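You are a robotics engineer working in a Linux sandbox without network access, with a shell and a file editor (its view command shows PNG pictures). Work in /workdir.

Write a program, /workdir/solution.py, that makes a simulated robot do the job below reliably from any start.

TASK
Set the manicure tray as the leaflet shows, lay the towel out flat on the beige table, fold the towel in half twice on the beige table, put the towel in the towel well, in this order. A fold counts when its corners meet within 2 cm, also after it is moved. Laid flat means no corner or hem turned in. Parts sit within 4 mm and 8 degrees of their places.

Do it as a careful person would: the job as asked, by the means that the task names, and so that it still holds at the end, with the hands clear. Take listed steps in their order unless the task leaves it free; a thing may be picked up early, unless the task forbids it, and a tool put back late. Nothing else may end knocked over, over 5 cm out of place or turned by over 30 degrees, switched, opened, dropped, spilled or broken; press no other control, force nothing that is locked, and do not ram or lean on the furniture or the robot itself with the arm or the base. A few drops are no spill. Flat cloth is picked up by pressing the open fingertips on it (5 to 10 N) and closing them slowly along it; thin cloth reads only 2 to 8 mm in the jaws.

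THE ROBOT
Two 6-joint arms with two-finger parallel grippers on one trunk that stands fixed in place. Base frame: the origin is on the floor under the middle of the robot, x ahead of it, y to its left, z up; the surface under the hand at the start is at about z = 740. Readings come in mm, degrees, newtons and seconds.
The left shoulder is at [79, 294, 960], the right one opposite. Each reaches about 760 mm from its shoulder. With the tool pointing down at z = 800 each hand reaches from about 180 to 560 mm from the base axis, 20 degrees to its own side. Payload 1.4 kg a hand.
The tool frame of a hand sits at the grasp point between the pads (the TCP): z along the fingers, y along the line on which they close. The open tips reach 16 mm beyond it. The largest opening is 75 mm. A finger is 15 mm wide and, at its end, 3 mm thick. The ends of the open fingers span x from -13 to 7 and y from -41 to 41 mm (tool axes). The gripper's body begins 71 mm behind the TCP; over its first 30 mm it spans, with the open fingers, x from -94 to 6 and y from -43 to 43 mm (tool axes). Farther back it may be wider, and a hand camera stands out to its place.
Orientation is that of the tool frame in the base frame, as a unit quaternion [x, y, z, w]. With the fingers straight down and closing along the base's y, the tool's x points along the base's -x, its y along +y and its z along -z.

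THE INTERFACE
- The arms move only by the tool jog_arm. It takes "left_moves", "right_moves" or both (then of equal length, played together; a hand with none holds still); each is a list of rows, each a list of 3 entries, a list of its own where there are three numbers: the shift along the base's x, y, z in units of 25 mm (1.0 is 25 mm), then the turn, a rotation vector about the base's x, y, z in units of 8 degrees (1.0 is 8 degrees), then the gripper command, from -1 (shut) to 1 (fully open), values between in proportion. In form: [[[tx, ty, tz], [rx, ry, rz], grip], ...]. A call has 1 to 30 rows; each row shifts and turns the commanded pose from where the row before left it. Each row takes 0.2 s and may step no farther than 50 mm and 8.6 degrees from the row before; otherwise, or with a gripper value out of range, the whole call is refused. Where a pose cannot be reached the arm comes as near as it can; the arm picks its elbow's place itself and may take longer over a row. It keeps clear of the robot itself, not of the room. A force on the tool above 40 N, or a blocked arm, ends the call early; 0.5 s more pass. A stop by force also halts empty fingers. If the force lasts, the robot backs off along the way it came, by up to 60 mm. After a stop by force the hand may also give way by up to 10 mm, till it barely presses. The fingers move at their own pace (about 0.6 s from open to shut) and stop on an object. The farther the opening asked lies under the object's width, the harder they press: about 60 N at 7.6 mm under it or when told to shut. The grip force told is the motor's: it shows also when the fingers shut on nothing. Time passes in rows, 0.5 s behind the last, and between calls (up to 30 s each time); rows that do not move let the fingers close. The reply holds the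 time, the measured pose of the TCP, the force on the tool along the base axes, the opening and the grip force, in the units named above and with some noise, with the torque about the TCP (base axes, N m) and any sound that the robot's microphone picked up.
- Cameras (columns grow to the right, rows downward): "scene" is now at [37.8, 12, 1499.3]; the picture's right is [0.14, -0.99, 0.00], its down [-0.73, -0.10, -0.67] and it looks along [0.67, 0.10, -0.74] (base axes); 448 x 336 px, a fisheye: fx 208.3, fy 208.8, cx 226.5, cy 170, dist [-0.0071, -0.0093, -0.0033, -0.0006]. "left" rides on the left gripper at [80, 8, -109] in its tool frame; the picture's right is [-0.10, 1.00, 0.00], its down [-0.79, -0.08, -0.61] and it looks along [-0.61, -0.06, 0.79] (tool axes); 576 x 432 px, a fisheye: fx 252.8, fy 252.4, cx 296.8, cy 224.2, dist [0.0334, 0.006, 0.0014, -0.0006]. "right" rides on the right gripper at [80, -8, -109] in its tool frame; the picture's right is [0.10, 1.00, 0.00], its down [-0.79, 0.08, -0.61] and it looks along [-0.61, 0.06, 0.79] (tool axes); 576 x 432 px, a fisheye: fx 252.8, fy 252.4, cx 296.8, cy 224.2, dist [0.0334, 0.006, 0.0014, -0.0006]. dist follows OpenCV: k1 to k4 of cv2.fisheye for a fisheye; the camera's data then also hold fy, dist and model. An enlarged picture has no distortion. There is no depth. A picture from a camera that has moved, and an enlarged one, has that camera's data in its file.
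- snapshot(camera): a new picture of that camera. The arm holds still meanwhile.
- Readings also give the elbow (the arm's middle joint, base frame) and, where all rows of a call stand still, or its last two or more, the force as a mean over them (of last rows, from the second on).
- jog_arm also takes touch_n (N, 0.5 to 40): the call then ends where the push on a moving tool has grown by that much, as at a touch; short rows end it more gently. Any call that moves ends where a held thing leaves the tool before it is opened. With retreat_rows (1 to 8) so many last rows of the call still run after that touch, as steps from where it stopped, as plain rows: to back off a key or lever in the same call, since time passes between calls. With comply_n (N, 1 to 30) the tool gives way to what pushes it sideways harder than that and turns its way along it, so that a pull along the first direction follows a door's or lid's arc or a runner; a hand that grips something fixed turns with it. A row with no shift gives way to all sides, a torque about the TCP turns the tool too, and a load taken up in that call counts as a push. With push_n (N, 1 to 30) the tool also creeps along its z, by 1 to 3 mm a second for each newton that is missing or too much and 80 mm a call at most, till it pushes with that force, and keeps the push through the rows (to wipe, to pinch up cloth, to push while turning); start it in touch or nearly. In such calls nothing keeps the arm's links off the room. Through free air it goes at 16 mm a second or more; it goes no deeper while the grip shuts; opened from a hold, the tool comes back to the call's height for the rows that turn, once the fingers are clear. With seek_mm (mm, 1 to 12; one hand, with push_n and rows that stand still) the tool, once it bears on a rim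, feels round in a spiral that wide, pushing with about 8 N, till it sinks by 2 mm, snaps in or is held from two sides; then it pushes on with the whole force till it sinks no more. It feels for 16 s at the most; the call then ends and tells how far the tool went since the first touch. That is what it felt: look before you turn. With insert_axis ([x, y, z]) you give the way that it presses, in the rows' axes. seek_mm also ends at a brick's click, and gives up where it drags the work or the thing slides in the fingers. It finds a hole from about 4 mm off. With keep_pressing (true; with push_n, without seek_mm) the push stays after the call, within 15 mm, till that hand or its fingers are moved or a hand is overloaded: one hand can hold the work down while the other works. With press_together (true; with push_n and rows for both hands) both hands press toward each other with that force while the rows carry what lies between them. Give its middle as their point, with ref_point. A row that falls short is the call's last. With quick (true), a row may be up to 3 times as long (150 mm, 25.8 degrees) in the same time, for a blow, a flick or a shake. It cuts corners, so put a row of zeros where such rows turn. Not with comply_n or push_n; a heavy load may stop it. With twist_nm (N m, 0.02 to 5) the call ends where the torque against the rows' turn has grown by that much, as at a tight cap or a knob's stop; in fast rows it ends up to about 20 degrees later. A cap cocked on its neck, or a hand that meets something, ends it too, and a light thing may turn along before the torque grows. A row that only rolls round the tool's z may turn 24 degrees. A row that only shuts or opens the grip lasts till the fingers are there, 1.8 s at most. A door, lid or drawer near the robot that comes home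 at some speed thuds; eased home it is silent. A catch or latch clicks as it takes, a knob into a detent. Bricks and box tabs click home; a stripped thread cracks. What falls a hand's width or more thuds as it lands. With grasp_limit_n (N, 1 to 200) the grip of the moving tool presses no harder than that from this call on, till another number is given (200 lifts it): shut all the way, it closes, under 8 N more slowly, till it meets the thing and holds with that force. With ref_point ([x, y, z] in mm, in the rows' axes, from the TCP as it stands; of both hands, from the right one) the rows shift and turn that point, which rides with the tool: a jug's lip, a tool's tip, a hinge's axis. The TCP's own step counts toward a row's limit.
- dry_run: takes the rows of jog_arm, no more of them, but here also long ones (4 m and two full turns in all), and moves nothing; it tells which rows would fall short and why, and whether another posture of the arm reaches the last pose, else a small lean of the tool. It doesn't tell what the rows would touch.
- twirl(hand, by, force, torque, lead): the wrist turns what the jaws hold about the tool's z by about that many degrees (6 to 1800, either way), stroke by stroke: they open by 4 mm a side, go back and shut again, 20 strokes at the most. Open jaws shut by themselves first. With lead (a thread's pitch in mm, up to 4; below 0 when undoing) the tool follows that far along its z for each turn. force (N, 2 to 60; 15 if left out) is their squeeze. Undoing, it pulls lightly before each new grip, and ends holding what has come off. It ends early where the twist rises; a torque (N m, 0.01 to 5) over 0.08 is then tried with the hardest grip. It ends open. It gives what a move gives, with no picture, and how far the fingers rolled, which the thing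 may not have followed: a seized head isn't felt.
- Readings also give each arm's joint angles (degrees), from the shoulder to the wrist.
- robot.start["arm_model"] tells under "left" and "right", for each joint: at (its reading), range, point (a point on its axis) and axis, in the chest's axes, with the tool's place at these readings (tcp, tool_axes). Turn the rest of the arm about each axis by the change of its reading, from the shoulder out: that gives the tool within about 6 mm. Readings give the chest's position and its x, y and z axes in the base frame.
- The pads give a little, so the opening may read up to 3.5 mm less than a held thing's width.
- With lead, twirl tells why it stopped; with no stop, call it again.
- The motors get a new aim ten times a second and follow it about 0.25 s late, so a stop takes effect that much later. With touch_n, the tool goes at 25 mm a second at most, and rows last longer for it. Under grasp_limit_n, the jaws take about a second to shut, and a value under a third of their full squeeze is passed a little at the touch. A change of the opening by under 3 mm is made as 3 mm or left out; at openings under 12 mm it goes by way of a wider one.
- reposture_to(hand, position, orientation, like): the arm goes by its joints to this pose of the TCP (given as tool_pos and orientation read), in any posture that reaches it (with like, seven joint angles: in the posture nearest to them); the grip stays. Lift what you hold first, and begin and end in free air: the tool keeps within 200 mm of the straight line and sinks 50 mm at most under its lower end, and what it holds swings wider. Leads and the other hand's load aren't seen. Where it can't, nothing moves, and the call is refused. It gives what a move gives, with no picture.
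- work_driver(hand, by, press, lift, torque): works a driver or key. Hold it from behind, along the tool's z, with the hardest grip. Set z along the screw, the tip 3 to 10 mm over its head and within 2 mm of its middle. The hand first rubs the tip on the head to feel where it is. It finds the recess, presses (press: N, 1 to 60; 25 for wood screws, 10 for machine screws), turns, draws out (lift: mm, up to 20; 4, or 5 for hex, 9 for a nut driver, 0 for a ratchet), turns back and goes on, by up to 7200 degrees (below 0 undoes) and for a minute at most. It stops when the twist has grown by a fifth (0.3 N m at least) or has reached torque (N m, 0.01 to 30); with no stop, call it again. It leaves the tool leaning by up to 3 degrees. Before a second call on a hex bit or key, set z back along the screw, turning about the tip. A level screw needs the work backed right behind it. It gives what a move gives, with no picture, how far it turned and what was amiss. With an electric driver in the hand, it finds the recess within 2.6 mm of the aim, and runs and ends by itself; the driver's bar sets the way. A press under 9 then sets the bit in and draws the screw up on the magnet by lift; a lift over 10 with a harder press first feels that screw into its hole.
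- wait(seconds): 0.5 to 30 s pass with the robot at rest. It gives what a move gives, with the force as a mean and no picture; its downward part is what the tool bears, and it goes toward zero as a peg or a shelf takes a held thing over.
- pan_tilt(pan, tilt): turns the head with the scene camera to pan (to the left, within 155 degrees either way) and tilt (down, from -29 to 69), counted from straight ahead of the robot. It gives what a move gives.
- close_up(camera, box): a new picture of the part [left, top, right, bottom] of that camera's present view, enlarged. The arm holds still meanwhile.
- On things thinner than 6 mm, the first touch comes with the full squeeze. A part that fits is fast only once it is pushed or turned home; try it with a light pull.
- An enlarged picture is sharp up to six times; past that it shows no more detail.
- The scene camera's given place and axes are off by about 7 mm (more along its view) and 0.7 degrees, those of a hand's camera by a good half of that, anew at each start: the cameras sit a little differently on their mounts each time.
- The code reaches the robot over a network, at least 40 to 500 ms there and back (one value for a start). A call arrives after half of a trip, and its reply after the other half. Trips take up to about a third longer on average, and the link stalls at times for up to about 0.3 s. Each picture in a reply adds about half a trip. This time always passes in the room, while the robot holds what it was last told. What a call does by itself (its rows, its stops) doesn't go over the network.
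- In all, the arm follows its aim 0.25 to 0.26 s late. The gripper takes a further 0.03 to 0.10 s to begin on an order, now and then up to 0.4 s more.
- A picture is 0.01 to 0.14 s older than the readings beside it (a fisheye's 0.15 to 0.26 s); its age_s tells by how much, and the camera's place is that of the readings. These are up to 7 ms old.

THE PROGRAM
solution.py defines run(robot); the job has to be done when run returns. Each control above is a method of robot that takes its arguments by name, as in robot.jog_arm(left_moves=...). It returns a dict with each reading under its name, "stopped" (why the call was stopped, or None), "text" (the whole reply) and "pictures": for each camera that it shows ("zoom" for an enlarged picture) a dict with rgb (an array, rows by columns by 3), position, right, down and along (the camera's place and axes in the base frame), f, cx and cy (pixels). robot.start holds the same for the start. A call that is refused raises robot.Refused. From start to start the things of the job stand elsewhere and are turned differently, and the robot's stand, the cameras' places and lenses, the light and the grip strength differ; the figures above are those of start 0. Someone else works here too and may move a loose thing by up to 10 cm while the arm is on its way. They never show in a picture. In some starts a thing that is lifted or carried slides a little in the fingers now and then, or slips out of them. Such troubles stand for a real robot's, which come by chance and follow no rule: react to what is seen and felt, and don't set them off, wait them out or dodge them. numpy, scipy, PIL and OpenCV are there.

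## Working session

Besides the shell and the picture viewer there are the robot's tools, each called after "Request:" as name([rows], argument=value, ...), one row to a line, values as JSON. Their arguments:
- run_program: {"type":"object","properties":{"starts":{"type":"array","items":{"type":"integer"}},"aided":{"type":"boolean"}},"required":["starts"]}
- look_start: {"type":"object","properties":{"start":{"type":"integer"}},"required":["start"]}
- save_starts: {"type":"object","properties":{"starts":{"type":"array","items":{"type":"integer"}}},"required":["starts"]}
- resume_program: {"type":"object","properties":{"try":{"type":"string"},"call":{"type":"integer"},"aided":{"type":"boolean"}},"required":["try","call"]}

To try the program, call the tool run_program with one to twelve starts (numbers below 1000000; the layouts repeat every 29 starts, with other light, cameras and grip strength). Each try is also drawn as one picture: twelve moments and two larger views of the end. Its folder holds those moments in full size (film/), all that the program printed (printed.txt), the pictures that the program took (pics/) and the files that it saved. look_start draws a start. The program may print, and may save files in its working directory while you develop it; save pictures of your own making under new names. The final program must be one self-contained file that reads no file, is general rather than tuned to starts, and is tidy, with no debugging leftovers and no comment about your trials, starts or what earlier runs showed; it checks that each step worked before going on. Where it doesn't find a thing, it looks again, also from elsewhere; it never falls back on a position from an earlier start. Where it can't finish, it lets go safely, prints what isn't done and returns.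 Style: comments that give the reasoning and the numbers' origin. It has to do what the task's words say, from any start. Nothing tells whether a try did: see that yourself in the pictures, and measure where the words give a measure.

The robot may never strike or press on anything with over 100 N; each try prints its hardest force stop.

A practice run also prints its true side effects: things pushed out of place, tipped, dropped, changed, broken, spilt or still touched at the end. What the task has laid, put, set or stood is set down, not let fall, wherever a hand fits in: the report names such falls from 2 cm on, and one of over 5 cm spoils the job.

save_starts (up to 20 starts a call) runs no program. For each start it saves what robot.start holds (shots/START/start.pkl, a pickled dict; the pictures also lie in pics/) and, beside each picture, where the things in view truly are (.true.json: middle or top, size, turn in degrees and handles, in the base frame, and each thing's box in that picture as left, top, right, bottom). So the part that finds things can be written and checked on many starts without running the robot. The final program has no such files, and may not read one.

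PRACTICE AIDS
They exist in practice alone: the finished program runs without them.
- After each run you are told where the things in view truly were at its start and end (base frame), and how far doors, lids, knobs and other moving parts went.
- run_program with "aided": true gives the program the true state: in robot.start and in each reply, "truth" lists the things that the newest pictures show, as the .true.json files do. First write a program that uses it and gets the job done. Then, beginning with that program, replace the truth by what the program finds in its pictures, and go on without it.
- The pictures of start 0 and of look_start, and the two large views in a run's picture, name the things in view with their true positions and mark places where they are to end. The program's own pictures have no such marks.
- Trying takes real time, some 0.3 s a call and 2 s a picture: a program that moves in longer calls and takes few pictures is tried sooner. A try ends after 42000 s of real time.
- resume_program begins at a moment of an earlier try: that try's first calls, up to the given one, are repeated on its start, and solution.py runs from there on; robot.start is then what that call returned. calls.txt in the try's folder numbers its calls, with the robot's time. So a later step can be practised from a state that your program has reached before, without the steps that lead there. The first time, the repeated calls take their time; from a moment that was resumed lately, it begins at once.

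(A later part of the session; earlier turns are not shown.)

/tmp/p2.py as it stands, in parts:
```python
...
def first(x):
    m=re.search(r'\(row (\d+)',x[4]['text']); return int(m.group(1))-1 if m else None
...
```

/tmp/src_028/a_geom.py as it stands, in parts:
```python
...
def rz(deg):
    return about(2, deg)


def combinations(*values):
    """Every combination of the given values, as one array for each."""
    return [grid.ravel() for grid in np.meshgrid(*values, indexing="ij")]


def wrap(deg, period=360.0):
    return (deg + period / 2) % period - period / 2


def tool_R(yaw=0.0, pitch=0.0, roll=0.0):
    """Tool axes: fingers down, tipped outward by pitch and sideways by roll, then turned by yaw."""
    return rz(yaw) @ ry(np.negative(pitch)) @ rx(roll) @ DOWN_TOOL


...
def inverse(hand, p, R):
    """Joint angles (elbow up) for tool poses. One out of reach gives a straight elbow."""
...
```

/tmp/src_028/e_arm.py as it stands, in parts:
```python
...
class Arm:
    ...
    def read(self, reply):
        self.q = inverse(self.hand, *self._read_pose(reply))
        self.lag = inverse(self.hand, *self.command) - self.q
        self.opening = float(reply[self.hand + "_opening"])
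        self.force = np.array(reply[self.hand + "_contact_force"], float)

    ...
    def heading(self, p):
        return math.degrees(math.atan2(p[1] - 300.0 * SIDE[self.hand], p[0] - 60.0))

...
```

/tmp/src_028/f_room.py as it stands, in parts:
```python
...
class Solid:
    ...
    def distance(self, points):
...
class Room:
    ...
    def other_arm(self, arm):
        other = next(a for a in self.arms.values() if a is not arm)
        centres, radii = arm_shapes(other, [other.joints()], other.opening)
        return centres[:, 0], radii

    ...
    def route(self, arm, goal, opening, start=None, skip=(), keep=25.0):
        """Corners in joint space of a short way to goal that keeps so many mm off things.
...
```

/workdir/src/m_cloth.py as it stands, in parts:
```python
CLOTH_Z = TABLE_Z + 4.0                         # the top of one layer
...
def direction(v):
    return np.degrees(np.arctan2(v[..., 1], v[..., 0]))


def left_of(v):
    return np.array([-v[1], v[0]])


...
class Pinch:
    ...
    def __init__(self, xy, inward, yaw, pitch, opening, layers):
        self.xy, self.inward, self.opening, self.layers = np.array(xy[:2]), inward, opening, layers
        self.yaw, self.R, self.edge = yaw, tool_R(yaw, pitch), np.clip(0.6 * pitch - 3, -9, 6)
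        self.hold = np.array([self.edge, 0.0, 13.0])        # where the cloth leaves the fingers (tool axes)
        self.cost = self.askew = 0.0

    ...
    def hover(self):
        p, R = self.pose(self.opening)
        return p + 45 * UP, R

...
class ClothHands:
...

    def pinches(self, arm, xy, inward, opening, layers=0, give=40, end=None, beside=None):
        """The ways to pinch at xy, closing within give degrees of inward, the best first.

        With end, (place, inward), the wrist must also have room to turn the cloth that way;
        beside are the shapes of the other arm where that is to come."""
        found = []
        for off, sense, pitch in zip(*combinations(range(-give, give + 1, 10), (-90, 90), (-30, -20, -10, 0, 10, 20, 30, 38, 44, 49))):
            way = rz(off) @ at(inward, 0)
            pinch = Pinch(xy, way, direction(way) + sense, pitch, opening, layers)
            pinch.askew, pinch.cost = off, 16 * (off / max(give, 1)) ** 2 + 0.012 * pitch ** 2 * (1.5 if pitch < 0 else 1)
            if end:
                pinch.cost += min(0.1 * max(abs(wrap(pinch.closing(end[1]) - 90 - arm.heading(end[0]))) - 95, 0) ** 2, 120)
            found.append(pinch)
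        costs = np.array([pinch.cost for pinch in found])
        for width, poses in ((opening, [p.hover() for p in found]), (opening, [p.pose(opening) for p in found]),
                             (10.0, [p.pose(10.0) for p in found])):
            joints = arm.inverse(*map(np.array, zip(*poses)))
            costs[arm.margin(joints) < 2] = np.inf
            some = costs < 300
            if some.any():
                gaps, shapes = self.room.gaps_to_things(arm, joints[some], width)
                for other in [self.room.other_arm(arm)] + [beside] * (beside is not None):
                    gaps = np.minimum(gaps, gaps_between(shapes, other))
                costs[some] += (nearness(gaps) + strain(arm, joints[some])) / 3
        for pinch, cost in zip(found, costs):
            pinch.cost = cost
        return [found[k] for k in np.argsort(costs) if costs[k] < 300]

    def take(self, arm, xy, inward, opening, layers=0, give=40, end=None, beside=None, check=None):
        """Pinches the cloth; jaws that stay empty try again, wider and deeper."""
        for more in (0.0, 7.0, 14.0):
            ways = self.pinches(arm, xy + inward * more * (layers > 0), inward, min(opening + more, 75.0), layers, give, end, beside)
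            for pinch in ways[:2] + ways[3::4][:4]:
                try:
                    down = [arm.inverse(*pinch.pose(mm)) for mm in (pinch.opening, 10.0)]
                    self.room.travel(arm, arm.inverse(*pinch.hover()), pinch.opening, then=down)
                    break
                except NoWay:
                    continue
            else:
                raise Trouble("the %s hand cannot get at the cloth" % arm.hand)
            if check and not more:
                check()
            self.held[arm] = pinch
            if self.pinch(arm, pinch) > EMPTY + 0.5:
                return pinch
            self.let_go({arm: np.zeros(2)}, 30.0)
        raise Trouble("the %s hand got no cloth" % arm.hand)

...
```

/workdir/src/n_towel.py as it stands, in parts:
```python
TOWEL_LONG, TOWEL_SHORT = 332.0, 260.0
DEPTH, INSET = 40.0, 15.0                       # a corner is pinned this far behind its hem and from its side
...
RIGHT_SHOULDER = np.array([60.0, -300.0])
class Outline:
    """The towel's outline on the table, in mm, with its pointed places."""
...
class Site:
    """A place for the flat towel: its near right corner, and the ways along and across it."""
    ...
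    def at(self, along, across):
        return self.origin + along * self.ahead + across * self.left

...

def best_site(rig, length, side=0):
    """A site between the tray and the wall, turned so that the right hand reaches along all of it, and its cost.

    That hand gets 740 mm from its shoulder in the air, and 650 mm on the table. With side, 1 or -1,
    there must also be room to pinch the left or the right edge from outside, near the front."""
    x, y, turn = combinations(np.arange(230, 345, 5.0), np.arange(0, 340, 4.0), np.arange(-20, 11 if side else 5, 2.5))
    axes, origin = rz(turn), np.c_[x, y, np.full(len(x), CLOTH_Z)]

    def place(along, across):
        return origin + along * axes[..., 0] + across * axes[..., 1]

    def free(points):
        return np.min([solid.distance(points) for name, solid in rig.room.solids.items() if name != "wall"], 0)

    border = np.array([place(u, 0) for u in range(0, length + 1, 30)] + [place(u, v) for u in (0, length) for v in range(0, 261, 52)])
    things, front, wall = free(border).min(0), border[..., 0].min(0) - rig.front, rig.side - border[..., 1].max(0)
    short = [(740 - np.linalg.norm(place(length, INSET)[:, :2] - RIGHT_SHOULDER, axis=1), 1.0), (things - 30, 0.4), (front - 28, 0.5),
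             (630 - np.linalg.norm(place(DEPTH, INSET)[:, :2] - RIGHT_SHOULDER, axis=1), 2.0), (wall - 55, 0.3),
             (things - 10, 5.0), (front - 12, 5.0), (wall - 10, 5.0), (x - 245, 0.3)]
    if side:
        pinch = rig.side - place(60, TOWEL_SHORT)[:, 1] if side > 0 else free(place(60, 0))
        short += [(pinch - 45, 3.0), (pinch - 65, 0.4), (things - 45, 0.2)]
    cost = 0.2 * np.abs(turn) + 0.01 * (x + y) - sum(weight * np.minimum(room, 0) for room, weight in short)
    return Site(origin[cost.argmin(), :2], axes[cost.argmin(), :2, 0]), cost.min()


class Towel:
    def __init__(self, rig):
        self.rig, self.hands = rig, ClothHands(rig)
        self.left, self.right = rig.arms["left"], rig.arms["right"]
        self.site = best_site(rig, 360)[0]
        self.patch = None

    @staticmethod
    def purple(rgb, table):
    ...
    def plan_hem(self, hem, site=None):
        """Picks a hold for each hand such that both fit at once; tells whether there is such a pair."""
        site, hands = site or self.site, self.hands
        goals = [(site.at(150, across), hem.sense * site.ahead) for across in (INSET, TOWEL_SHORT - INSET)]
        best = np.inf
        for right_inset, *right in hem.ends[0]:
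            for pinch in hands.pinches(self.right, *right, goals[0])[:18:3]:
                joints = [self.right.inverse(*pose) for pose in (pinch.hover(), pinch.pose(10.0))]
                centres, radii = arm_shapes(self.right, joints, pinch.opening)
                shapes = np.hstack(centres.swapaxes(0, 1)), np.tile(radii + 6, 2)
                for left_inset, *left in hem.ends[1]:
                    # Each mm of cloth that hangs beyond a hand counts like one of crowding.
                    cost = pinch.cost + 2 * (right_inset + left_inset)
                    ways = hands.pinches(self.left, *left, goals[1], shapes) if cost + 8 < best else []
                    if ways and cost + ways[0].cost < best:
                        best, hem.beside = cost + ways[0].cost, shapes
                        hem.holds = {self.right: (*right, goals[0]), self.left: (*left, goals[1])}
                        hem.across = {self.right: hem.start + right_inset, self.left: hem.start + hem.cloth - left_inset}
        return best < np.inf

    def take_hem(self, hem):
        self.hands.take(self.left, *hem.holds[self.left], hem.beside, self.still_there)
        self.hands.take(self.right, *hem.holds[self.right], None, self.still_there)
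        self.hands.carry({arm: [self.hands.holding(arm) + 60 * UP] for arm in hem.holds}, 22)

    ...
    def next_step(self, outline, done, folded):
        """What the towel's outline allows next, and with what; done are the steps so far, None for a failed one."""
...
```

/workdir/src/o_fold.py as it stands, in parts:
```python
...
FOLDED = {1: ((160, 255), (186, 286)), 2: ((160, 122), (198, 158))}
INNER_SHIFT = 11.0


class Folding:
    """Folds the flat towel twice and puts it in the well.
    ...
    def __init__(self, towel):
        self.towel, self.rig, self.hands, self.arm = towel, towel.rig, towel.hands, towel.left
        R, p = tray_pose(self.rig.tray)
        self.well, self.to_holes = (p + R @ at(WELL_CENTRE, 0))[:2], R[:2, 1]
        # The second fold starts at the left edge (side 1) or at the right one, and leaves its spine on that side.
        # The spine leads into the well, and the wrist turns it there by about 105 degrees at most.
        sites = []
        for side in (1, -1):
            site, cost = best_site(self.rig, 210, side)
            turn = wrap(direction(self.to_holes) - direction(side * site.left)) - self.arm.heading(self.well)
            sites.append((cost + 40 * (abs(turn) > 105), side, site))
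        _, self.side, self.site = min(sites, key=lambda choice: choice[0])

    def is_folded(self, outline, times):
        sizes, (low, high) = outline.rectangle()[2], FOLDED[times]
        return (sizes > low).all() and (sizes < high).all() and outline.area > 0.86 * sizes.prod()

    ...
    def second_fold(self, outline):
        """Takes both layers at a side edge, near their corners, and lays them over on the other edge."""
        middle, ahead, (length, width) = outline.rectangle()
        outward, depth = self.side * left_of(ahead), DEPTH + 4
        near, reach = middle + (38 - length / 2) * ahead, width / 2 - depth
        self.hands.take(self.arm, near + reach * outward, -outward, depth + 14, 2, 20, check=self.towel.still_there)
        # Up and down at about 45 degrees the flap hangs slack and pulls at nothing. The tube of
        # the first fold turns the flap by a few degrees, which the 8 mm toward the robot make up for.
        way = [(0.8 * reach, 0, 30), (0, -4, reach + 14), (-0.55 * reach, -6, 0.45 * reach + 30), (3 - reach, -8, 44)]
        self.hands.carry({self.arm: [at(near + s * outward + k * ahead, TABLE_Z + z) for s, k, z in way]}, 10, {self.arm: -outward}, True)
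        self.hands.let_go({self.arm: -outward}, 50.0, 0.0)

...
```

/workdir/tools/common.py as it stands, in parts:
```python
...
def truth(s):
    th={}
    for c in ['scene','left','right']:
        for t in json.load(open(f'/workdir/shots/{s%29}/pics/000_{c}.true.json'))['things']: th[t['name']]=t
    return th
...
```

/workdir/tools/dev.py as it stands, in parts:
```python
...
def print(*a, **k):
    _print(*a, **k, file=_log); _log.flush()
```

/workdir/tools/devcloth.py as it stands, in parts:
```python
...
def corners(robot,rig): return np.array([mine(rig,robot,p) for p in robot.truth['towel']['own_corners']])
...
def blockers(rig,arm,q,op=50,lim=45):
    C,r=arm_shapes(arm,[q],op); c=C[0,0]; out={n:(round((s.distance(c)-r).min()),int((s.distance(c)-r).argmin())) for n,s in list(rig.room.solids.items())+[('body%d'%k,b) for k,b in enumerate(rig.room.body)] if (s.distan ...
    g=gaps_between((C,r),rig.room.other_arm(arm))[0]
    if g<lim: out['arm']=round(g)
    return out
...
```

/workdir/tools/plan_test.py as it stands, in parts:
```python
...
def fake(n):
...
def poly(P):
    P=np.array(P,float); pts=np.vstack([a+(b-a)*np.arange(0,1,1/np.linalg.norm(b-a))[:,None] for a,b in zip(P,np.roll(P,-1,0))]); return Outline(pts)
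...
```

```bash
cd /workdir && cat src/g_rig.py; cat exp22.py b.sh e.sh; cat tools/dev.py tools/devcloth.py tools/plan_test.py
```

```text
def tray_pose(place):
    """Axes and origin of the tray from its x, y and turn."""
    return rz(place[2]), np.array([place[0], place[1], TABLE_Z])


def fit_tray(view, place, filled=(), search=0.0):
    R, p = tray_pose(place)
    fit = TrayFit(view, view.R.T @ R, view.R.T @ (p - view.p), filled)
    return (fit.search(search) if search else fit).refine()


def tray_place(fit):
    """The x, y and turn of the tray that a fit stands for."""
    R, p = fit.view.R @ fit.R, fit.view.p + fit.view.R @ fit.t
    return np.array([p[0], p[1], math.degrees(math.atan2(R[1, 0], R[0, 0]))])


class Plan:
    """A picture redrawn from straight above, true for things at height z."""

    def __init__(self, view, low, high, z, mm=1.0):
        self.low, self.mm = np.array(low, float), mm
        x, y = np.meshgrid(np.arange(low[0], high[0], mm), np.arange(low[1], high[1], mm))
        self.xy = np.dstack([x, y])
        px = view.project(np.dstack([x, y, np.full_like(x, z)]))
        self.seen = view.inside(px)
        self.rgb = cv2.remap(view.rgb, px.astype(np.float32), None, cv2.INTER_LINEAR)

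    def to_mm(self, px):
        return self.low + np.asarray(px, float) * self.mm

    def to_px(self, xy):
        return (np.asarray(xy, float)[..., :2] - self.low) / self.mm


class Rig:
    """Both arms and the head camera, brought to one frame by pictures of the tray."""

    def __init__(self, robot):
        self.robot = robot
        self.arms = {hand: Arm(robot, hand) for hand in SIDE}
        self.head_fix = np.zeros(3), np.eye(3)
        self.tray = None
        self.wide = None
        self.room = Room(self.arms)
        self.front = self.side = None

    def rest_joints(self, hand):
        """Raised and drawn back, where the arm hides nothing from the head camera."""
        return np.array([0.0, -45.0, 5.0, -35.0, 0.0, 0.0])

    def _head_view(self, pic):
        view = View(pic)
        view.p, view.R = view.p + view.R @ self.head_fix[0], view.R @ self.head_fix[1]
        return view

    def overview(self):
        self.wide = self._head_view(self.robot.snapshot(camera="scene")["pictures"]["scene"])
        return self.wide

    def close_view(self, points, border=4):
        box = box_around(self.wide, points, border, 74)
        return self._head_view(self.robot.close_up(camera="scene", box=box)["pictures"]["zoom"])

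    def table_colour(self):
        """Log colour of the bare table: the commonest colour in front of the robot."""
        plan = Plan(self.wide, (270, -600), (600, 400), TABLE_Z, 6.0)
        colours = log_colour(plan.rgb[plan.seen])
        chroma = colours[:, :2] - colours[:, 1:]
        near = np.linalg.norm(chroma[::10, None] - chroma[None], axis=2) < 0.05
        return np.median(colours[near[near.sum(1).argmax()]], 0)

    def tray_corners(self, place=None):
        R, p = tray_pose(self.tray if place is None else place)
        return np.array([[a * TRAY_HALF[0], b * TRAY_HALF[1], TRAY_TOP]
                         for a, b in ((-1, -1), (1, -1), (1, 1), (-1, 1))]) @ R.T + p

    def find_tray(self, filled=()):
        """Finds the tray anywhere on the table from the head; returns its fit."""
        self.overview()
        plan = Plan(self.wide, (150, -500), (800, 450), TABLE_Z + TRAY_TOP, 4.0)
        c = log_colour(plan.rgb) - self.table_colour()
        # Wood is 0.33 warmer than the table; everything else here is cooler or far redder.
        wood = (np.abs(warmth(c) - 0.42) < 0.25) & (np.abs(c[..., 0] - c[..., 1] - 0.15) < 0.2)
        wood = wood.astype(np.float32)
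        grid = np.dstack(np.meshgrid(np.arange(-55, 56), np.arange(-55, 56))) * plan.mm
        best = -1e9
        for turn in range(0, 180, 3):
            beyond = (np.abs(grid @ rz(turn)[:2, :2]) - TRAY_HALF).max(2)
            score = cv2.filter2D(wood, -1, (beyond < 0) - 1.0 * ((beyond > 4) & (beyond < 24)))
            if score.max() > best:
                best = score.max()
                place = np.r_[plan.to_mm(np.unravel_index(score.argmax(), score.shape)[::-1]), turn]
        view = self.close_view(self.tray_corners(place))
        fits = [fit_tray(view, place + [0, 0, flip + d], filled).refine((14, 9, 6, 4, 3, 2, 2))
                for flip in (0, 180) for d in (-3, 0, 3)]
        fit = max(fits, key=lambda f: f.count)
        if fit.share < 0.55 or fit.count < 180:
            raise Trouble("the tray is not in view")
        return fit

    def find_table(self):
        """Finds the table's front and left edges, and with them the wall and the window sill.

        The wall stands 15 mm behind the left edge; the sill juts out by 50 mm."""
        view = self.close_view(np.array([[150.0, 100.0, TABLE_Z], [150.0, 620.0, TABLE_Z], [750.0, 620.0, TABLE_Z]]))
        plan = Plan(view, (120, 120), (700, 660), TABLE_Z, 2.0)
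        c = cv2.GaussianBlur(log_colour(plan.rgb), (0, 0), 0.8)
        x, y = plan.xy[0, :, 0], plan.xy[:, 0, 1]
        # The grey wall is about 0.25 cooler than the table.
        cooler = np.median(warmth(c[:-8, x > 300]) - warmth(c[8:, x > 300]), 1) * (y[4:-4] > 340)
        if cooler.max() < 0.08:
            raise Trouble("the table's edge is not in view")
        self.side = float(y[4:-4][cooler > 0.9 * cooler.max()].mean()) - 4
        # In front, the table's rim is the last step from dark to light; beyond it only shadows vary.
        light = c[y < self.side - 20].mean(2)
        lighter = np.percentile(light[:, 6:] - light[:, :-6], 35, axis=0) * (x[3:-3] < 340)
        peaks = (lighter == ndimage.maximum_filter1d(lighter, 7)) & (lighter > min(0.15, 0.9 * lighter.max()))
        self.front = float(x[3:-3][peaks].max())
        self.room.solids["wall"] = upright_box([-600, self.side + 12, 0], [1500, self.side + 500, 2500])
        self.room.solids["sill"] = upright_box([-600, self.side - 38, 985], [self.front + 200, self.side + 500, 1035])

    def set_tray(self, place):
        self.tray = place
        R, p = tray_pose(place)
        self.room.solids["tray"] = Solid(p, R, np.r_[TRAY_HALF, TRAY_TOP])

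    def survey_poses(self, hand):
        """Varied poses, well above everything, from which the hand camera sees the tray."""
        rng, side, found = np.random.default_rng(0), SIDE[hand], []
        for _ in range(900):
            p = np.array([rng.uniform(230, 480), self.tray[1] + side * rng.uniform(-40, 260), rng.uniform(915, 960)])
            heading = math.degrees(math.atan2(p[1] - 300 * side, p[0] - 60))
            R = tool_R(heading, rng.uniform(-15, 30), rng.uniform(-20, 20)) @ rz(rng.uniform(-90, 90))
            mount_p, mount_R = self.arms[hand].mount
            eye = p + R @ mount_p
            seen = (self.tray_corners() - eye) @ R @ mount_R
            # In the camera's axes the gripper hides what lies below the picture's middle.
            across, down = np.degrees(np.arctan2(seen[:, :2], seen[:, 2:])).T
            if (joint_margin(inverse(hand, p, R)) > 6 and eye[2] > 960 and max(eye[1], p[1], (p - R @ TCP_FROM_WRIST)[1]) < 300 and np.abs(across).max() < 62
                    and down.min() > -52 and down.mean() < -8):
                found.append(inverse(hand, p, R))
        found = [q for q, gap in zip(found, self.room.gaps(self.arms[hand], found, 75.0) if found else ()) if gap > 35]
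        if len(found) < 12:
            raise Trouble("the tray cannot be seen from the %s hand" % hand)
        found, chosen = np.array(found), [0]
        scaled = found / found.std(0)
        while len(chosen) < 12:
            chosen.append(int(np.linalg.norm(scaled[:, None] - scaled[chosen], axis=2).min(1).argmax()))
        tour, left = [self.arms[hand].joints()], [found[i] for i in chosen]
        while left:
            tour.append(left.pop(int(np.argmin([np.linalg.norm(q - tour[-1]) for q in left]))))
        return tour[1:]

    def _solve(self, samples):
        """Least squares for the tray's place and both arms' corrections."""
        hands, n = list(SIDE), len(CORRECTION_START)

        def misfit(x):
            tray_R, tray_p = tray_pose(x[:3])
            out = [(x[:3] - self.tray) / [15.0, 15.0, 1.5]]
            fixes = {hand: x[3 + i * n:3 + (i + 1) * n] for i, hand in enumerate(hands)}
            feet = {hand: footing(hand, fixes[hand]) for hand in hands}
            out += [(fix - CORRECTION_START) / CORRECTION_SPREAD for fix in fixes.values()]
            for hand, q, lean, fit_R, fit_t in samples:
                p, R = forward(hand, corrected_joints(q, lean, fixes[hand]))
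                foot_R, foot_t = feet[hand]
                p, R = foot_R @ p + foot_t, foot_R @ R
                mount_p, mount_R = self.arms[hand].camera_in_tool(fixes[hand])
                seen_R = tray_R @ fit_R.T @ mount_R.T
                seen_p = tray_p - tray_R @ fit_R.T @ fit_t - seen_R @ mount_p
                # One picture tells the tool's pose to about 0.6 mm and 0.12 degrees.
                turn = seen_R @ R.T
                out += [(p - seen_p) / 0.6, np.degrees((turn - turn.T)[[2, 0, 1], [1, 2, 0]] / 2) / 0.12]
            return np.concatenate(out)

        start = np.concatenate([self.tray] + [self.arms[hand].fix for hand in hands])
        result = optimize.least_squares(misfit, start, loss="soft_l1", f_scale=2.0, max_nfev=25, x_scale="jac")
        self.tray = result.x[:3]
        for i, hand in enumerate(hands):
            self.arms[hand].set_fix(result.x[3 + i * n:3 + (i + 1) * n])
        return 0.6 * np.linalg.norm(result.fun[3 + 2 * n:].reshape(-1, 6)[:, :3], axis=1)

    def _fix_head(self, fit):
        """Shifts and turns the head camera on its mount so that it sees the tray where it is."""
        view = fit.view
        R, p = tray_pose(self.tray)
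        given_R, given_t = view.R.T @ R, view.R.T @ (p - view.p)
        turn = rotvec(fit.R @ given_R.T)
        seen = np.r_[fit.t - rot(turn) @ given_t, turn]
        # The mount is off by about 7 mm and 0.7 degrees; edges err together, hence the 0.1.
        prior = np.diag([1 / 7.0 ** 2] * 3 + [1 / 0.012 ** 2] * 3)
        d = np.linalg.solve(0.1 * fit.info + prior, 0.1 * fit.info @ seen)
        shift, turn = -rot(d[3:]).T @ d[:3], rot(d[3:]).T
        self.head_fix = self.head_fix[0] + self.head_fix[1] @ shift, self.head_fix[1] @ turn

    def go_rest(self, hand):
        if np.abs(self.arms[hand].joints() - self.rest_joints(hand)).max() > 5:
            self.room.travel(self.arms[hand], self.rest_joints(hand), step=45.0)

    def rest_both(self):
        """The right arm goes first, as it may pen the left one in at the wall; else the other way round."""
        try:
            self.go_rest("right")
        except Trouble:
            self.go_rest("left")
            self.go_rest("right")
        self.go_rest("left")

    def calibrate(self):
        self.robot.pan_tilt(pan=0, tilt=60)
        self.rest_both()
        for _ in range(3):
            before = self.tray = tray_place(self.find_tray())
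            samples = []
            for hand, arm in self.arms.items():
                for q in self.survey_poses(hand):
                    try:
                        self.room.travel(arm, q)
                    except Trouble:
                        continue
                    arm.jaws(75, rows=2)
                    fit = fit_tray(arm.look(), before, search=7.0)
                    if fit.share > 0.65 and fit.count > 170:
                        samples.append((hand, arm.q, arm.lean, fit.R, fit.t))
                self.go_rest(hand)
            fit = self.find_tray()
            moved = np.abs(wrap(tray_place(fit) - before)) > [3.0, 3.0, 0.7]
            enough = all(sum(s[0] == hand for s in samples) >= 6 for hand in SIDE)
            if enough and not moved.any():
                misses = self._solve(samples)
                self.samples = samples
                self._fix_head(fit)
                print("DBG calib", len(samples), np.round(misses, 1), self.tray, before)
                self.overview()
                self.set_tray(self.tray)
                self.find_table()
                return
        raise Trouble("the cameras could not be set against the tray")
def run(robot):
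    robot=Counted(robot); rig=load_cal(robot); true_solids(rig,robot); T=Towel(rig); tell_stops(rig); spy(robot,T,False); F=Folding(T)
    print('site',T.site.origin,direction(T.site.ahead),'fold',F.side,F.site.origin,direction(F.site.ahead),rig.front,rig.side)
    try: F.finish(); print('DONE')
    except Trouble as e: print('TROUBLE',e)
#!/bin/bash
cd /workdir; python - > /tmp/cals.py <<'E'
import glob,pickle,numpy as np
L=lambda x: x.tolist() if isinstance(x,np.ndarray) else [L(y) for y in x] if isinstance(x,(list,tuple)) else x
d={f.split('start')[1].split('/')[0]:L(pickle.load(open(f,'rb'))) for f in sorted(glob.glob('runs/*/cal.pkl'))}
print('CALS=%r'%list(d.values()))
E
cat /tmp/cals.py tools/devcloth.py $1 > /tmp/e.py; python tools/build.py /tmp/e.py $2
#!/bin/bash
# e.sh lib ck "body"
cd /workdir; { cat $1; echo "def run(robot):
    robot=Counted(robot); rig=restore(robot); T=rig if isinstance(rig,Towel) else Towel(rig); rig=T.rig; tell_stops(rig); spy(robot,T,False)
    try:
        $3
    except Trouble as e: print('TROUBLE',e)"; } > /tmp/exp.py; ./b.sh /tmp/exp.py $2


# ---- development only
import pickle, base64, sys
np.set_printoptions(precision=1, suppress=True, linewidth=170)
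class Counted:
    def __init__(s, robot, n=0):
        s._r = robot; s.n = n; s.start = robot.start; s.Refused = robot.Refused; s.truth = {}; s.t=0
        s._note(robot.start)
    def _note(s, r):
        for t in (r.get('truth') or []): s.truth[t['name']] = t
        s.t = r.get('time_s', s.t)
    def __getattr__(s, name):
        if name.startswith('_'): raise AttributeError(name)
        def f(**kw):
            s.n += 1
            r = getattr(s._r, name)(**kw); s._note(r); s.last = r
            return r
        return f
class _P(pickle.Pickler):
    def persistent_id(s, o): return 'robot' if isinstance(o, Counted) else None
    def reducer_override(s, o):
        if type(o).__module__ not in ('builtins', 'numpy') and not isinstance(o, type) and type(o).__name__ in globals() and hasattr(o, '__dict__'):
            return (str, ('',)) if False else NotImplemented
        return NotImplemented
def flat(o, memo):
    if isinstance(o, Counted): return ('@robot',)
    if id(o) in memo: return ('@ref', id(o))
    if type(o).__name__ in globals() and hasattr(o, '__dict__'):
        memo[id(o)] = o
        return ('@obj', type(o).__name__, id(o), {k: flat(v, memo) for k, v in o.__dict__.items() if not callable(v)})
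    if isinstance(o, dict): return ('@dict', [(flat(k, memo), flat(v, memo)) for k, v in o.items()])
    if isinstance(o, list): return [flat(v, memo) for v in o]
    if isinstance(o, tuple): return ('@tup', [flat(v, memo) for v in o])
    return o
def unflat(o, robot, memo):
    if isinstance(o, tuple):
        if o[0] == '@robot': return robot
        if o[0] == '@ref': return memo[o[1]]
        if o[0] == '@dict': return dict([(unflat(k, robot, memo), unflat(v, robot, memo)) for k, v in o[1]])
        if o[0] == '@tup': return tuple(unflat(v, robot, memo) for v in o[1])
        x = object.__new__(globals()[o[1]]); memo[o[2]] = x
        for k, v in o[3].items(): x.__dict__[k] = unflat(v, robot, memo)
        return x
    if isinstance(o, dict): return {k: unflat(v, robot, memo) for k, v in o.items()}
    if isinstance(o, list): return [unflat(v, robot, memo) for v in o]
    return o
def checkpoint(robot, name, obj):
    pickle.dump((robot.n, flat(obj, {})), open('ck_%s.pkl' % name, 'wb'))
def restore(robot):
    import zlib
    n, o = pickle.loads(zlib.decompress(base64.b64decode(STATE)))
    robot.n = n
    return unflat(o, robot, {})
_log = open('log.txt', 'w')
_print = print
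def print(*a, **k):
    _print(*a, **k, file=_log); _log.flush()
def show(robot,rig,tag,zoom=True):
    rig.overview(); t=robot.truth['towel']; c=np.array(t['own_corners'])
    if zoom:
        m=np.array(t['centre'],float); rig.close_view(m+np.array([[-200,-200,0],[200,200,0],[-200,200,0],[200,-200,0]]))
    print(tag,'call',robot.n,'t',robot.t,c.astype(int).tolist(),'open',t['lies_open'],'top',t['top_z'],'sides',np.linalg.norm(c-np.roll(c,-1,0),axis=1).astype(int))
    return np.array([mine(rig,robot,p) for p in c])
def mine(rig,robot,p):
    t=robot.truth['manicure tray']; return rz(rig.tray[2]-t['yaw'])@(np.array(p,float)-[t['centre'][0],t['centre'][1],0])+[rig.tray[0],rig.tray[1],0]
def P(*a): return np.array(a,float)
def pinch(a,xy,R,opening=38,force=5,z=757):
    g=np.r_[xy[:2],z+40]; g0=opening/37.5-1
    a.through([(g+[0,0,50],R),(g,R)],grip=g0); a.settle(g,R,mm=2,tries=2)
    a.through([(np.r_[g[:2],z],R)],step=8,still=1)
    base=a.q+a.lag; d=a.pressing([0,0,-force])
    a._send([base+d*.5,base+d,base+d]+[base+d]*10,[g0]*3+list(np.linspace(g0,-1,8))+[-1,-1]); print('pinch',a.pose()[0],a.force,a.opening)
def load_cal(robot):
    rig=Rig(robot)
    for l,r,fix,head,tray in CALS:
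        if np.linalg.norm(np.r_[l,r]-np.r_[robot.start['left_tool_pos'],robot.start['right_tool_pos']])<3:
            for a,f in zip(rig.arms.values(),fix): a.set_fix(np.array(f))
            rig.head_fix=tuple(np.array(h) for h in head); robot.pan_tilt(pan=0,tilt=60)
            rig.rest_both()
            rig.overview(); rig.set_tray(np.array(tray)); rig.find_table(); return rig
    rig.calibrate(); checkpoint(robot,'cal',rig)
    pickle.dump((robot.start['left_tool_pos'],robot.start['right_tool_pos'],[a.fix for a in rig.arms.values()],rig.head_fix,rig.tray),open('cal.pkl','wb'))
    return rig
_n=[0]
def seen(robot,T,tag,o=None):
    o=o or T.look(); t=robot.truth['towel']; c=np.array([mine(T.rig,robot,p) for p in t['own_corners']])
    print(tag,'call',robot.n,'t',int(robot.t),c.astype(int).tolist(),'open',t['lies_open'],'top',t['top_z'],'sides',np.linalg.norm(c-np.roll(c,-1,0),axis=1).astype(int),'area',int(o.area/100),'rect',o.rectangle()[2].round())
    D=spatial.distance.pdist(c[:,:2])
    if 'fold' in tag or 'well' in tag: n=o.rectangle()[1]; print('   GAPS',D.round(),((c-c[c[:,2].argmin()])[:,:2]@np.c_[n,left_of(n)]).round().astype(int).tolist(),c[:,2].astype(int))
    im=T.plan.rgb.copy(); px=lambda p: tuple(T.plan.to_px(p).round().astype(int).tolist())
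    for t in o.tips(): cv2.line(im,px(t.xy-4*t.inward),px(t.xy-16*t.inward),(0,255,0) if t.crisp else (255,255,0),2)
    for k,p in enumerate(c): cv2.circle(im,px(p),3+3*k,(255,0,0),1)
    im=np.ascontiguousarray(im.transpose(1,0,2)[::-1,::-1]); im=cv2.resize(im,None,fx=.7,fy=.7,interpolation=cv2.INTER_AREA); cv2.putText(im,tag,(3,14),0,.5,(255,255,255),1)
    _n[0]+=1; cv2.imwrite('t%02d.png'%_n[0],im[...,::-1]); pickle.dump((T.plan.rgb,T.plan.low,o.points,c),open('t%02d.pkl'%_n[0],'wb'))
    return o,c
def corners(robot,rig): return np.array([mine(rig,robot,p) for p in robot.truth['towel']['own_corners']])
def rescue(T,e):
    print(' TROUBLE',e)
    for a in (T.left,T.right):
        p,R=a.pose()
        if p[2]<1150:
            a.jaws(40)
            try: a.through([(p+40*UP,R)])
            except Trouble: pass
def true_solids(rig,robot):
    for n,t in robot.truth.items():
        if n in ('manicure tray','towel','beige table','towel well') or 'centre' not in t: continue
        c=mine(rig,robot,t['centre']); s=np.array(t['size'])/2
        if t.get('tilt',0)>5: s[:]=s.max()
        rig.room.solids[n]=Solid(c,rz(t['yaw']),s)
    R,p=tray_pose(rig.tray)
    for n,h in dict(lotion=99,cleanser=84,block=85,file=110,cup=42,jar=44,pot=36,pusher=112).items():
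        x,y,r,_=HOLES[n]; rig.room.solids['set '+n]=Solid(p+R@[x,y,6+h/2],R,[r+2,r+2,h/2],True)
def film(rig,tag):
    v=rig.overview(); im=cv2.resize(v.rgb[90:336,60:300],None,fx=1.5,fy=1.5,interpolation=cv2.INTER_CUBIC); cv2.putText(im,tag,(3,14),0,.5,(255,255,255),1)
    _n[0]+=1; cv2.imwrite('t%02d.png'%_n[0],im[...,::-1])
def fences(a,b): m=at((a[:2]+b[:2])/2,0); return (m,unit(at(a[:2]-b[:2],0))),(m,unit(at(b[:2]-a[:2],0)))
def handpic(a,tag,size=60):
    v=a.look(); p,R=a.pose(); z=a.look_closely(v,p+R[:,2]*14+np.array([[size,0,0],[-size,0,0],[0,size,0],[0,-size,0]]),0)
    im=cv2.resize(z.rgb,(380,380),interpolation=cv2.INTER_AREA); cv2.putText(im,tag,(3,14),0,.5,(255,255,255),1)
    _n[0]+=1; cv2.imwrite('t%02d.png'%_n[0],im[...,::-1])

def spy(robot,T,pics=True):
    look=T.look; H=T.hands; pinch=H.pinch; k=[0]
    def look2(*a):
        o=look(*a); seen(robot,T,str(getattr(T,'last',None)),o); k[0]+=1; checkpoint(robot,'%d'%robot.n,T.rig); return o
    def pinch2(a,p,*args):
        w=pinch(a,p,*args); print(' pinch',a.hand,p.xy,'L',p.layers,'op',p.opening,'cost %.0f yaw %.0f tilt %.0f'%(p.cost,direction(p.R[:,1])-90,math.degrees(math.acos(min(1,-p.R[2,2])))),'->',w)
        if pics and p.layers: handpic(a,'%s L%d %.1f'%(a.hand,p.layers,w))
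        return w
    T.look=look2; H.pinch=pinch2
def blockers(rig,arm,q,op=50,lim=45):
    C,r=arm_shapes(arm,[q],op); c=C[0,0]; out={n:(round((s.distance(c)-r).min()),int((s.distance(c)-r).argmin())) for n,s in list(rig.room.solids.items())+[('body%d'%k,b) for k,b in enumerate(rig.room.body)] if (s.distance(c)-r).min()<lim}
    g=gaps_between((C,r),rig.room.other_arm(arm))[0]
    if g<lim: out['arm']=round(g)
    return out
def tell_stops(rig):
    global drive
    d=drive
    def drive(plans,**k):
        try: d(plans,**k)
        except Trouble as e:
            print('  STOP',str(e)[:150],[(a.hand,a.joints().round().tolist(),blockers(rig,a,a.joints(),a.opening)) for a in rig.arms.values()]); raise
# planning only, on an ideal robot, for every layout: heap hem -> turn_over -> lay_toward
import time,io,contextlib
src=open('/workdir/tools/mock.py').read(); exec(src[:src.index('os.makedirs')]); exec(open('/workdir/tools/devcloth.py').read())
class M2(Mock):
    def dry_run(s,**k): return dict(text='ok')
def fake(n):
    m=M2(n); m.truth=truth(n); rig=Rig(m); t=m.truth; tb=t['beige table']; rig.front=tb['top'][0]-412; rig.side=tb['top'][1]+915
    for a in rig.arms.values(): a.set_fix(np.zeros(29))
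    rig.room.solids["wall"] = upright_box([-600, rig.side + 12, 0], [1500, rig.side + 500, 2500]); rig.room.solids["sill"] = upright_box([-600, rig.side - 38, 985], [rig.front + 200, rig.side + 500, 1035])
    tr=t['manicure tray']; rig.set_tray(np.r_[tr['centre'][:2],tr['yaw']])
    true_solids(rig,m)
    for k in [k for k in rig.room.solids if ' ' in k and not k.startswith('set') and k!='manicure board']: del rig.room.solids[k]
    for h,a in rig.arms.items(): m.pose[h]=a.command=forward(h,rig.rest_joints(h)); a.read(m.rep())
    rig.overview(); return m,rig
def poly(P):
    P=np.array(P,float); pts=np.vstack([a+(b-a)*np.arange(0,1,1/np.linalg.norm(b-a))[:,None] for a,b in zip(P,np.roll(P,-1,0))]); return Outline(pts)
if __name__=='__main__':
  o0,c0=pickle.load(open('/workdir/runs/026_start19/t01.pkl','rb'))[2:]
  for n in map(int,sys.argv[1:]):
    m,rig=fake(n); T=Towel(rig); c=np.array(m.truth['towel']['own_corners'])[:,:2]
    R=rz(direction(c[0]-c[2])-direction(c0[0,:2]-c0[2,:2]))[:2,:2]; o=Outline((o0-c0[2,:2])@R.T+c[2]); t0=time.process_time(); msg=[]
    hems=hems_of(o); h=hems[0]; S=T.site
    for name,f in (('heap',lambda: T.turn_over(h) if T.room_for_right(h) else (msg.append('SHIFT'),T.shift(o,h))),('toward',lambda:T.lay_toward(hems_of(poly([S.at(0,0),S.at(332,0),S.at(332,260),S.at(0,260)]))[0] if 0 else min(hems_of(poly([S.at(0,0),S.at(332,0),S.at(332,260),S.at(0,260)]))[:2],key=lambda h:h.holds[0][0][0])))):
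        try: f(); rig.rest_both()
        except Trouble as e:
            msg.append((name,str(e),[a.pose()[0].round().tolist() for a in rig.arms.values()])); m,rig=fake(n); T=Towel(rig)
    print(n,S.origin,'%.0f'%direction(S.ahead),'reach %.0f'%S.reach(738),'hem cost %.0f span %.0f'%(h.cost,h.span),[round(x.cost) for x in hems[1:3]],'cpu %.0f t %.0f'%(time.process_time()-t0,m.t),msg,flush=True)
```

```bash
cd /workdir && python - <<'E'
import re
s=open('src/n_towel.py').read()
s=s.replace("""        pinch = rig.side - place(60, TOWEL_SHORT)[:, 1] if side > 0 else free(place(60, 0))
""","""        pinch = rig.side - 35 - place(60, TOWEL_SHORT)[:, 1] if side > 0 else free(place(60, 0))
""")
s=s.replace("""            for pinch in hands.pinches(self.right, *right, goals[0])[:18:3]:
""","""            # The best pinch at each pitch: the steeper ones leave the left hand more room.
            for pinch in list({way.pitch: way for way in hands.pinches(self.right, *right, goals[0])[::-1]}.values())[::-1]:
""")
open('src/n_towel.py','w').write(s)
s=open('src/m_cloth.py').read()
s=s.replace("self.yaw, self.R, self.edge = yaw, tool_R(yaw, pitch), np.clip(0.6 * pitch - 3, -9, 6)","self.yaw, self.pitch, self.R, self.edge = yaw, pitch, tool_R(yaw, pitch), np.clip(0.6 * pitch - 3, -9, 6)")
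open('src/m_cloth.py','w').write(s)
E
./b.sh exp22.py; (python /tmp/pt.py 2 4 5 12 > /tmp/o1 2>&1 & python /tmp/pt.py 14 24 25 > /tmp/o2 2>&1; wait); cat /tmp/o1 /tmp/o2
```

```text
2 -1 [340. 152.] 0 cpu 27 ['shift', 'lay_toward']
4 1 [290. 168.] 10 cpu 28 ['turn_over 196 73', 'lay_toward', ('f2', 'the left hand cannot get at the cloth', [[258.0, 301.0, 1255.0], [259.0, -298.0, 1241.0]])]
5 -1 [245. 148.] 0 cpu 26 ['turn_over 196 75', 'lay_toward']
12 -1 [265. 192.] 0 cpu 41 ['turn_over 196 73', 'lay_toward']
14 -1 [340. 200.] 0 cpu 21 ['shift', 'lay_toward']
24 1 [245. 164.] 0 cpu 19 ['turn_over 196 77', ('heap', 'the right hand cannot get at the cloth', [[443.0, 291.0, 740.0], [263.0, -300.0, 1245.0]]), 'lay_toward']
25 -1 [295. 192.] 0 cpu 32 ['turn_over 196 74', 'lay_toward']
```

```bash
cd /workdir && cat > /tmp/d.py <<'E'
import sys; sys.argv=sys.argv[:1]
src=open('/workdir/tools/plan_test.py').read(); exec(src[:src.index("if __name__")])
def rect(S,u0,u1,v0,v1): return poly([S.at(u0,v0),S.at(u1,v0),S.at(u1,v1),S.at(u0,v1)])
m,rig=fake(4); T=Towel(rig); print(rig.tray,rig.front,rig.side)
for side in (1,-1):
    G,c=best_site(rig,210,side); print(side,G.origin,direction(G.ahead),c, rig.side-G.at(60,260)[1], min(s.distance(at(G.at(60,0),744)) for s in rig.room.solids.values()))
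o0,c0=pickle.load(open('/workdir/runs/026_start19/t01.pkl','rb'))[2:]
m,rig=fake(24); T=Towel(rig); c=np.array(m.truth['towel']['own_corners'])[:,:2]
R=rz(direction(c[0]-c[2])-direction(c0[0,:2]-c0[2,:2]))[:2,:2]; o=Outline((o0-c0[2,:2])@R.T+c[2])
st,(h,)=T.next_step(o,[],False); print(h.holds, rig.tray, rig.side)
H=T.hands; print([(round(p.cost),p.pitch,round(p.yaw)) for p in H.pinches(T.right,*h.holds[T.right])[:10]])
print([(round(p.cost),p.pitch,round(p.yaw)) for p in H.pinches(T.left,*h.holds[T.left],h.beside)[:10]])
p=H.take(T.left,*h.holds[T.left],h.beside); print(p.pitch,p.yaw)
W=H.pinches(T.right,*h.holds[T.right]); print([(round(p.cost),p.pitch,round(p.yaw)) for p in W[:10]])
for p in W[:3]:
    q=T.right.inverse(*p.hover()); print(blockers(rig,T.right,q,p.opening))
    try: print(len(rig.room.route(T.right,q,75)))
    except Trouble as e: print(e)
E
python /tmp/d.py
```

```text
[420.   2.  10.] 215.0 525.0
1 [290. 168.] 10.0 13.157092557930469 90.5310935568101 31.05235009672748
-1 [245. 212.] 0.0 5.17 53.0 71.77916856426066
{<__main__.Arm object at 0x7f635bf376f0>: (array([297.24, 259.38]), array([ 0.51, -0.86]), 54.0, 1, 30, (array([395., 163.]), array([1., 0.]))), <__main__.Arm object at 0x7f635bbb2850>: (array([461.39, 277.38]), array([ 0.09, -1.  ]), 56.0, 2, 30, (array([395., 393.]), array([1., 0.])))} [421. -14. -96.] 525.0
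[(44, np.int64(38), 60)]
[(31, np.int64(30), -25)]
30 -24.702141449463426
[]
```

```bash
cd /workdir && python - <<'E'
s=open('src/m_cloth.py').read()
s=s.replace("def pinches(self, arm, xy, inward, opening, layers=0, give=40, end=None, beside=None):","def pinches(self, arm, xy, inward, opening, layers=0, give=40, end=None, beside=()):")
s=s.replace("for other in [self.room.other_arm(arm)] + [beside] * (beside is not None):","for other in [self.room.other_arm(arm), *beside]:")
s=s.replace("give=40, end=None, beside=None, check=None):","give=40, end=None, beside=(), check=None):")
open('src/m_cloth.py','w').write(s)
s=open('src/n_towel.py').read()
s=s.replace("shapes = np.hstack(centres.swapaxes(0, 1)), np.tile(radii + 6, 2)","shapes = [(centres[:, k], radii + 3) for k in (0, 1)]")
s=s.replace("self.hands.take(self.right, *hem.holds[self.right], None, self.still_there)","self.hands.take(self.right, *hem.holds[self.right], check=self.still_there)")
old=s[s.index("def best_site("):s.index("class Towel:")]
new='''def sites(rig, length):
    """Sites between the tray and the wall with their costs, the best first.

    They are turned so that the right hand reaches along all of one: it gets 740 mm from its
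    shoulder in the air, and 650 mm on the table."""
    x, y, turn = combinations(np.arange(230, 365, 10.0), np.arange(0, 340, 8.0), np.arange(-20, 11, 5.0))
    axes, origin = rz(turn), np.c_[x, y, np.full(len(x), CLOTH_Z)]

    def place(along, across):
        return origin + along * axes[..., 0] + across * axes[..., 1]

    border = np.array([place(u, 0) for u in range(0, length + 1, 30)] + [place(u, v) for u in (0, length) for v in range(0, 261, 52)])
    things = np.min([solid.distance(border) for name, solid in rig.room.solids.items() if name != "wall"], (0, 1))
    front, wall = border[..., 0].min(0) - rig.front, rig.side - border[..., 1].max(0)
    short = [(740 - np.linalg.norm(place(length, INSET)[:, :2] - RIGHT_SHOULDER, axis=1), 1.0), (things - 30, 0.4), (front - 28, 0.5),
             (630 - np.linalg.norm(place(DEPTH, INSET)[:, :2] - RIGHT_SHOULDER, axis=1), 2.0), (wall - 55, 0.3),
             (things - 10, 5.0), (front - 12, 5.0), (wall - 10, 5.0), (x - 245, 0.3), (-turn, 0.5 * (length > TOWEL_LONG))]
    cost = 0.2 * np.abs(turn) + 0.01 * (x + y) - sum(weight * np.minimum(room, 0) for room, weight in short)
    return [(cost[k], Site(origin[k, :2], axes[k, :2, 0])) for k in np.argsort(cost)[:200]]


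'''
s=s.replace(old,new).replace("self.site = best_site(rig, 360)[0]","self.site = sites(rig, 360)[0][1]")
open('src/n_towel.py','w').write(s)
s=open('src/o_fold.py').read()
old=s[s.index("        # The second fold starts at the left edge"):s.index("    def is_folded")]
new='''        self.side, self.site = self.choose_site()

    def edge_hold(self, side, middle, ahead, length, width):
        """Where the second fold takes the left edge (side 1) or the right one: both layers, near their corners."""
        outward = side * left_of(ahead)
        return middle + (38 - length / 2) * ahead + (width / 2 - EDGE_DEPTH) * outward, -outward, EDGE_DEPTH + 14, 2, 20

    def choose_site(self):
        """The side at which the second fold starts, and a site with room for that even if the towel lands 15 mm off."""
        best = np.inf, 1, self.towel.site
        for cost, site in sites(self.rig, 210):
            for side in (1, -1):
                # The spine comes to lie on that side and leads into the well; the wrist turns it by 108 degrees at most.
                turn = wrap(direction(self.to_holes) - direction(side * site.left)) - self.arm.heading(self.well)
                total = cost + 60 * (abs(turn) > 108)
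                for off in (15, 0) if total < best[0] else ():
                    ways = self.hands.pinches(self.arm, *self.edge_hold(side, site.at(100, 130 + side * off), site.ahead, 172, 266))
                    total += 0.2 * ways[0].cost if ways else 50 if off else np.inf
                best = min(best, (total, side, site), key=lambda choice: choice[0])
        return best[1:]

'''
s=s.replace(old,new)
old=s[s.index("        outward, depth = self.side * left_of(ahead), DEPTH + 4"):s.index("        # Up and down at about 45")]
new='''        hold = self.edge_hold(self.side, middle, ahead, length, width)
        outward, reach = -hold[1], width / 2 - EDGE_DEPTH
        near = hold[0] - reach * outward
        self.hands.take(self.arm, *hold, check=self.towel.still_there)
'''
s=s.replace(old,new).replace("INNER_SHIFT = 11.0\n","INNER_SHIFT, EDGE_DEPTH = 11.0, 44.0\n")
open('src/o_fold.py','w').write(s)
E
./b.sh exp22.py; (python /tmp/pt.py `seq 0 14` > /tmp/o1 2>&1 & python /tmp/pt.py `seq 15 28` > /tmp/o2 2>&1; wait); cat /tmp/o1 /tmp/o2
```

```text
0 1 [360. 168.] 0 cpu 26 ['turn_over 196 73', 'lay_toward']
1 1 [350.  96.] 0 cpu 36 ['turn_over 196 74', 'lay_toward']
2 1 [350. 112.] -5 cpu 23 ['shift', 'lay_toward']
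3 1 [350. 112.] 0 cpu 25 ['turn_over 196 72', 'lay_toward']
4 1 [340. 192.] 0 cpu 33 ['turn_over 196 73', 'lay_toward']
5 -1 [270. 144.] 0 cpu 25 ['turn_over 196 75', 'lay_toward']
6 -1 [250. 208.] 0 cpu 28 ['turn_over 196 73', 'lay_toward']
7 -1 [250. 248.] 0 cpu 20 ['shift', 'lay_toward']
8 1 [250.  56.] 0 cpu 27 ['turn_over 196 75', 'lay_toward']
9 -1 [300. 192.] 0 cpu 25 ['turn_over 196 73', 'lay_toward']
10 1 [270.  72.] 0 cpu 28 ['turn_over 196 74', 'lay_toward']
11 -1 [250. 232.] 0 cpu 24 ['turn_over 196 74', 'lay_toward']
12 1 [360. 184.] -20 cpu 53 ['turn_over 196 73', 'lay_toward', ('f2', 'the left hand cannot get at the cloth', [[259.0, 298.0, 1241.0], [259.0, -298.0, 1241.0]])]
13 -1 [300. 128.] 0 cpu 23 ['turn_over 196 74', 'lay_toward']
14 1 [360. 160.] -5 cpu 24 ['shift', 'lay_toward']
15 1 [360. 128.] -10 cpu 24 ['turn_over 196 72', 'lay_toward']
16 1 [360. 168.] 0 cpu 27 ['turn_over 196 76', 'lay_toward']
17 -1 [340. 176.] 10 cpu 24 ['turn_over 196 73', 'lay_toward']
18 1 [350.  96.] -15 cpu 27 ['turn_over 196 75', 'lay_toward']
19 1 [360. 128.] 0 cpu 25 ['turn_over 196 74', 'lay_toward']
20 1 [250.  64.] 0 cpu 28 ['turn_over 196 77', 'lay_toward']
21 -1 [250. 248.] 0 cpu 28 ['turn_over 196 75', 'lay_toward']
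22 1 [340. 176.] 0 cpu 41 ['turn_over 196 75', 'lay_toward']
23 -1 [270. 104.] 0 cpu 25 ['turn_over 196 72', 'lay_toward']
24 1 [360. 144.] 0 cpu 26 ['turn_over 196 77', 'lay_toward']
25 1 [350. 144.] 10 cpu 30 ['turn_over 196 74', 'lay_toward']
26 1 [340. 160.] 0 cpu 26 ['turn_over 196 74', 'lay_toward']
27 -1 [290. 272.] 0 cpu 17 ['shift', 'lay_toward']
28 1 [350. 120.] 0 cpu 26 ['turn_over 196 71', 'lay_toward']
```

```bash
cd /workdir && cat > /tmp/d.py <<'E'
import sys; sys.argv=sys.argv[:1]
src=open('/workdir/tools/plan_test.py').read(); exec(src[:src.index("if __name__")])
for n in (12,2,25,19):
  m,rig=fake(n); T=Towel(rig); F=Folding(T); print(n,rig.tray,rig.front,rig.side,T.site.origin,direction(T.site.ahead))
  rows=[]
  for cost,site in sites(rig,210):
    for side in (1,-1):
        turn = wrap(direction(F.to_holes) - direction(side * site.left)) - F.arm.heading(F.well)
        c=[ (lambda w: round(w[0].cost) if w else 999)(F.hands.pinches(F.arm,*F.edge_hold(side, site.at(100, 130 + side * off), site.ahead, 172, 266))) for off in (15,0)]
        rows.append((round(cost+60*(abs(turn)>108)+0.1*sum(c)),round(cost),side,site.origin.tolist(),round(direction(site.ahead)),round(turn),c))
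  rows.sort(); [print('  ',r) for r in rows[:3]+[r for r in rows if r[2]!=rows[0][2]][:2]]
E
python /tmp/d.py
```

```text
12 [358. -25. -49.] 165.0 475.0 [260. 168.] 0.0
   (78, 14, -1, [260.0, 192.0], 0, 187, [26, 8])
   (78, 15, -1, [240.0, 192.0], 0, 187, [15, 7])
   (78, 15, -1, [250.0, 192.0], 0, 187, [22, 7])
   (119, 19, 1, [360.0, 184.0], -20, 27, [999, 5])
   (214, 14, 1, [260.0, 168.0], 0, 7, [999, 999])
2 [395. -58.  -5.] 165.0 425.0 [250. 136.] 0.0
   (79, 17, -1, [330.0, 152.0], 0, 227, [18, 2])
   (79, 18, -1, [340.0, 152.0], 0, 227, [14, 2])
   (79, 18, -1, [350.0, 152.0], 0, 227, [11, 2])
   (117, 14, 1, [350.0, 112.0], -5, 52, [999, 29])
   (119, 16, 1, [340.0, 112.0], -5, 52, [999, 27])
25 [508. -10.  -1.] 266.0 475.0 [280. 160.] 0.0
   (42, 32, 1, [350.0, 144.0], 10, 29, [55, 40])
   (43, 33, 1, [340.0, 144.0], 10, 29, [56, 41])
   (73, 10, -1, [300.0, 176.0], 0, 219, [18, 16])
   (73, 10, -1, [300.0, 176.0], 0, 219, [18, 16])
   (74, 10, -1, [310.0, 176.0], 0, 219, [22, 21])
19 [430. -27. -97.] 215.0 525.0 [250. 136.] 0.0
   (5, 4, 1, [250.0, 136.0], 0, -51, [10, 5])
   (5, 4, 1, [260.0, 136.0], 0, -51, [9, 4])
   (5, 4, 1, [270.0, 136.0], 0, -51, [9, 4])
   (64, 4, -1, [250.0, 168.0], 0, 129, [2, 0])
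   (64, 4, -1, [250.0, 176.0], 0, 129, [0, 0])
```

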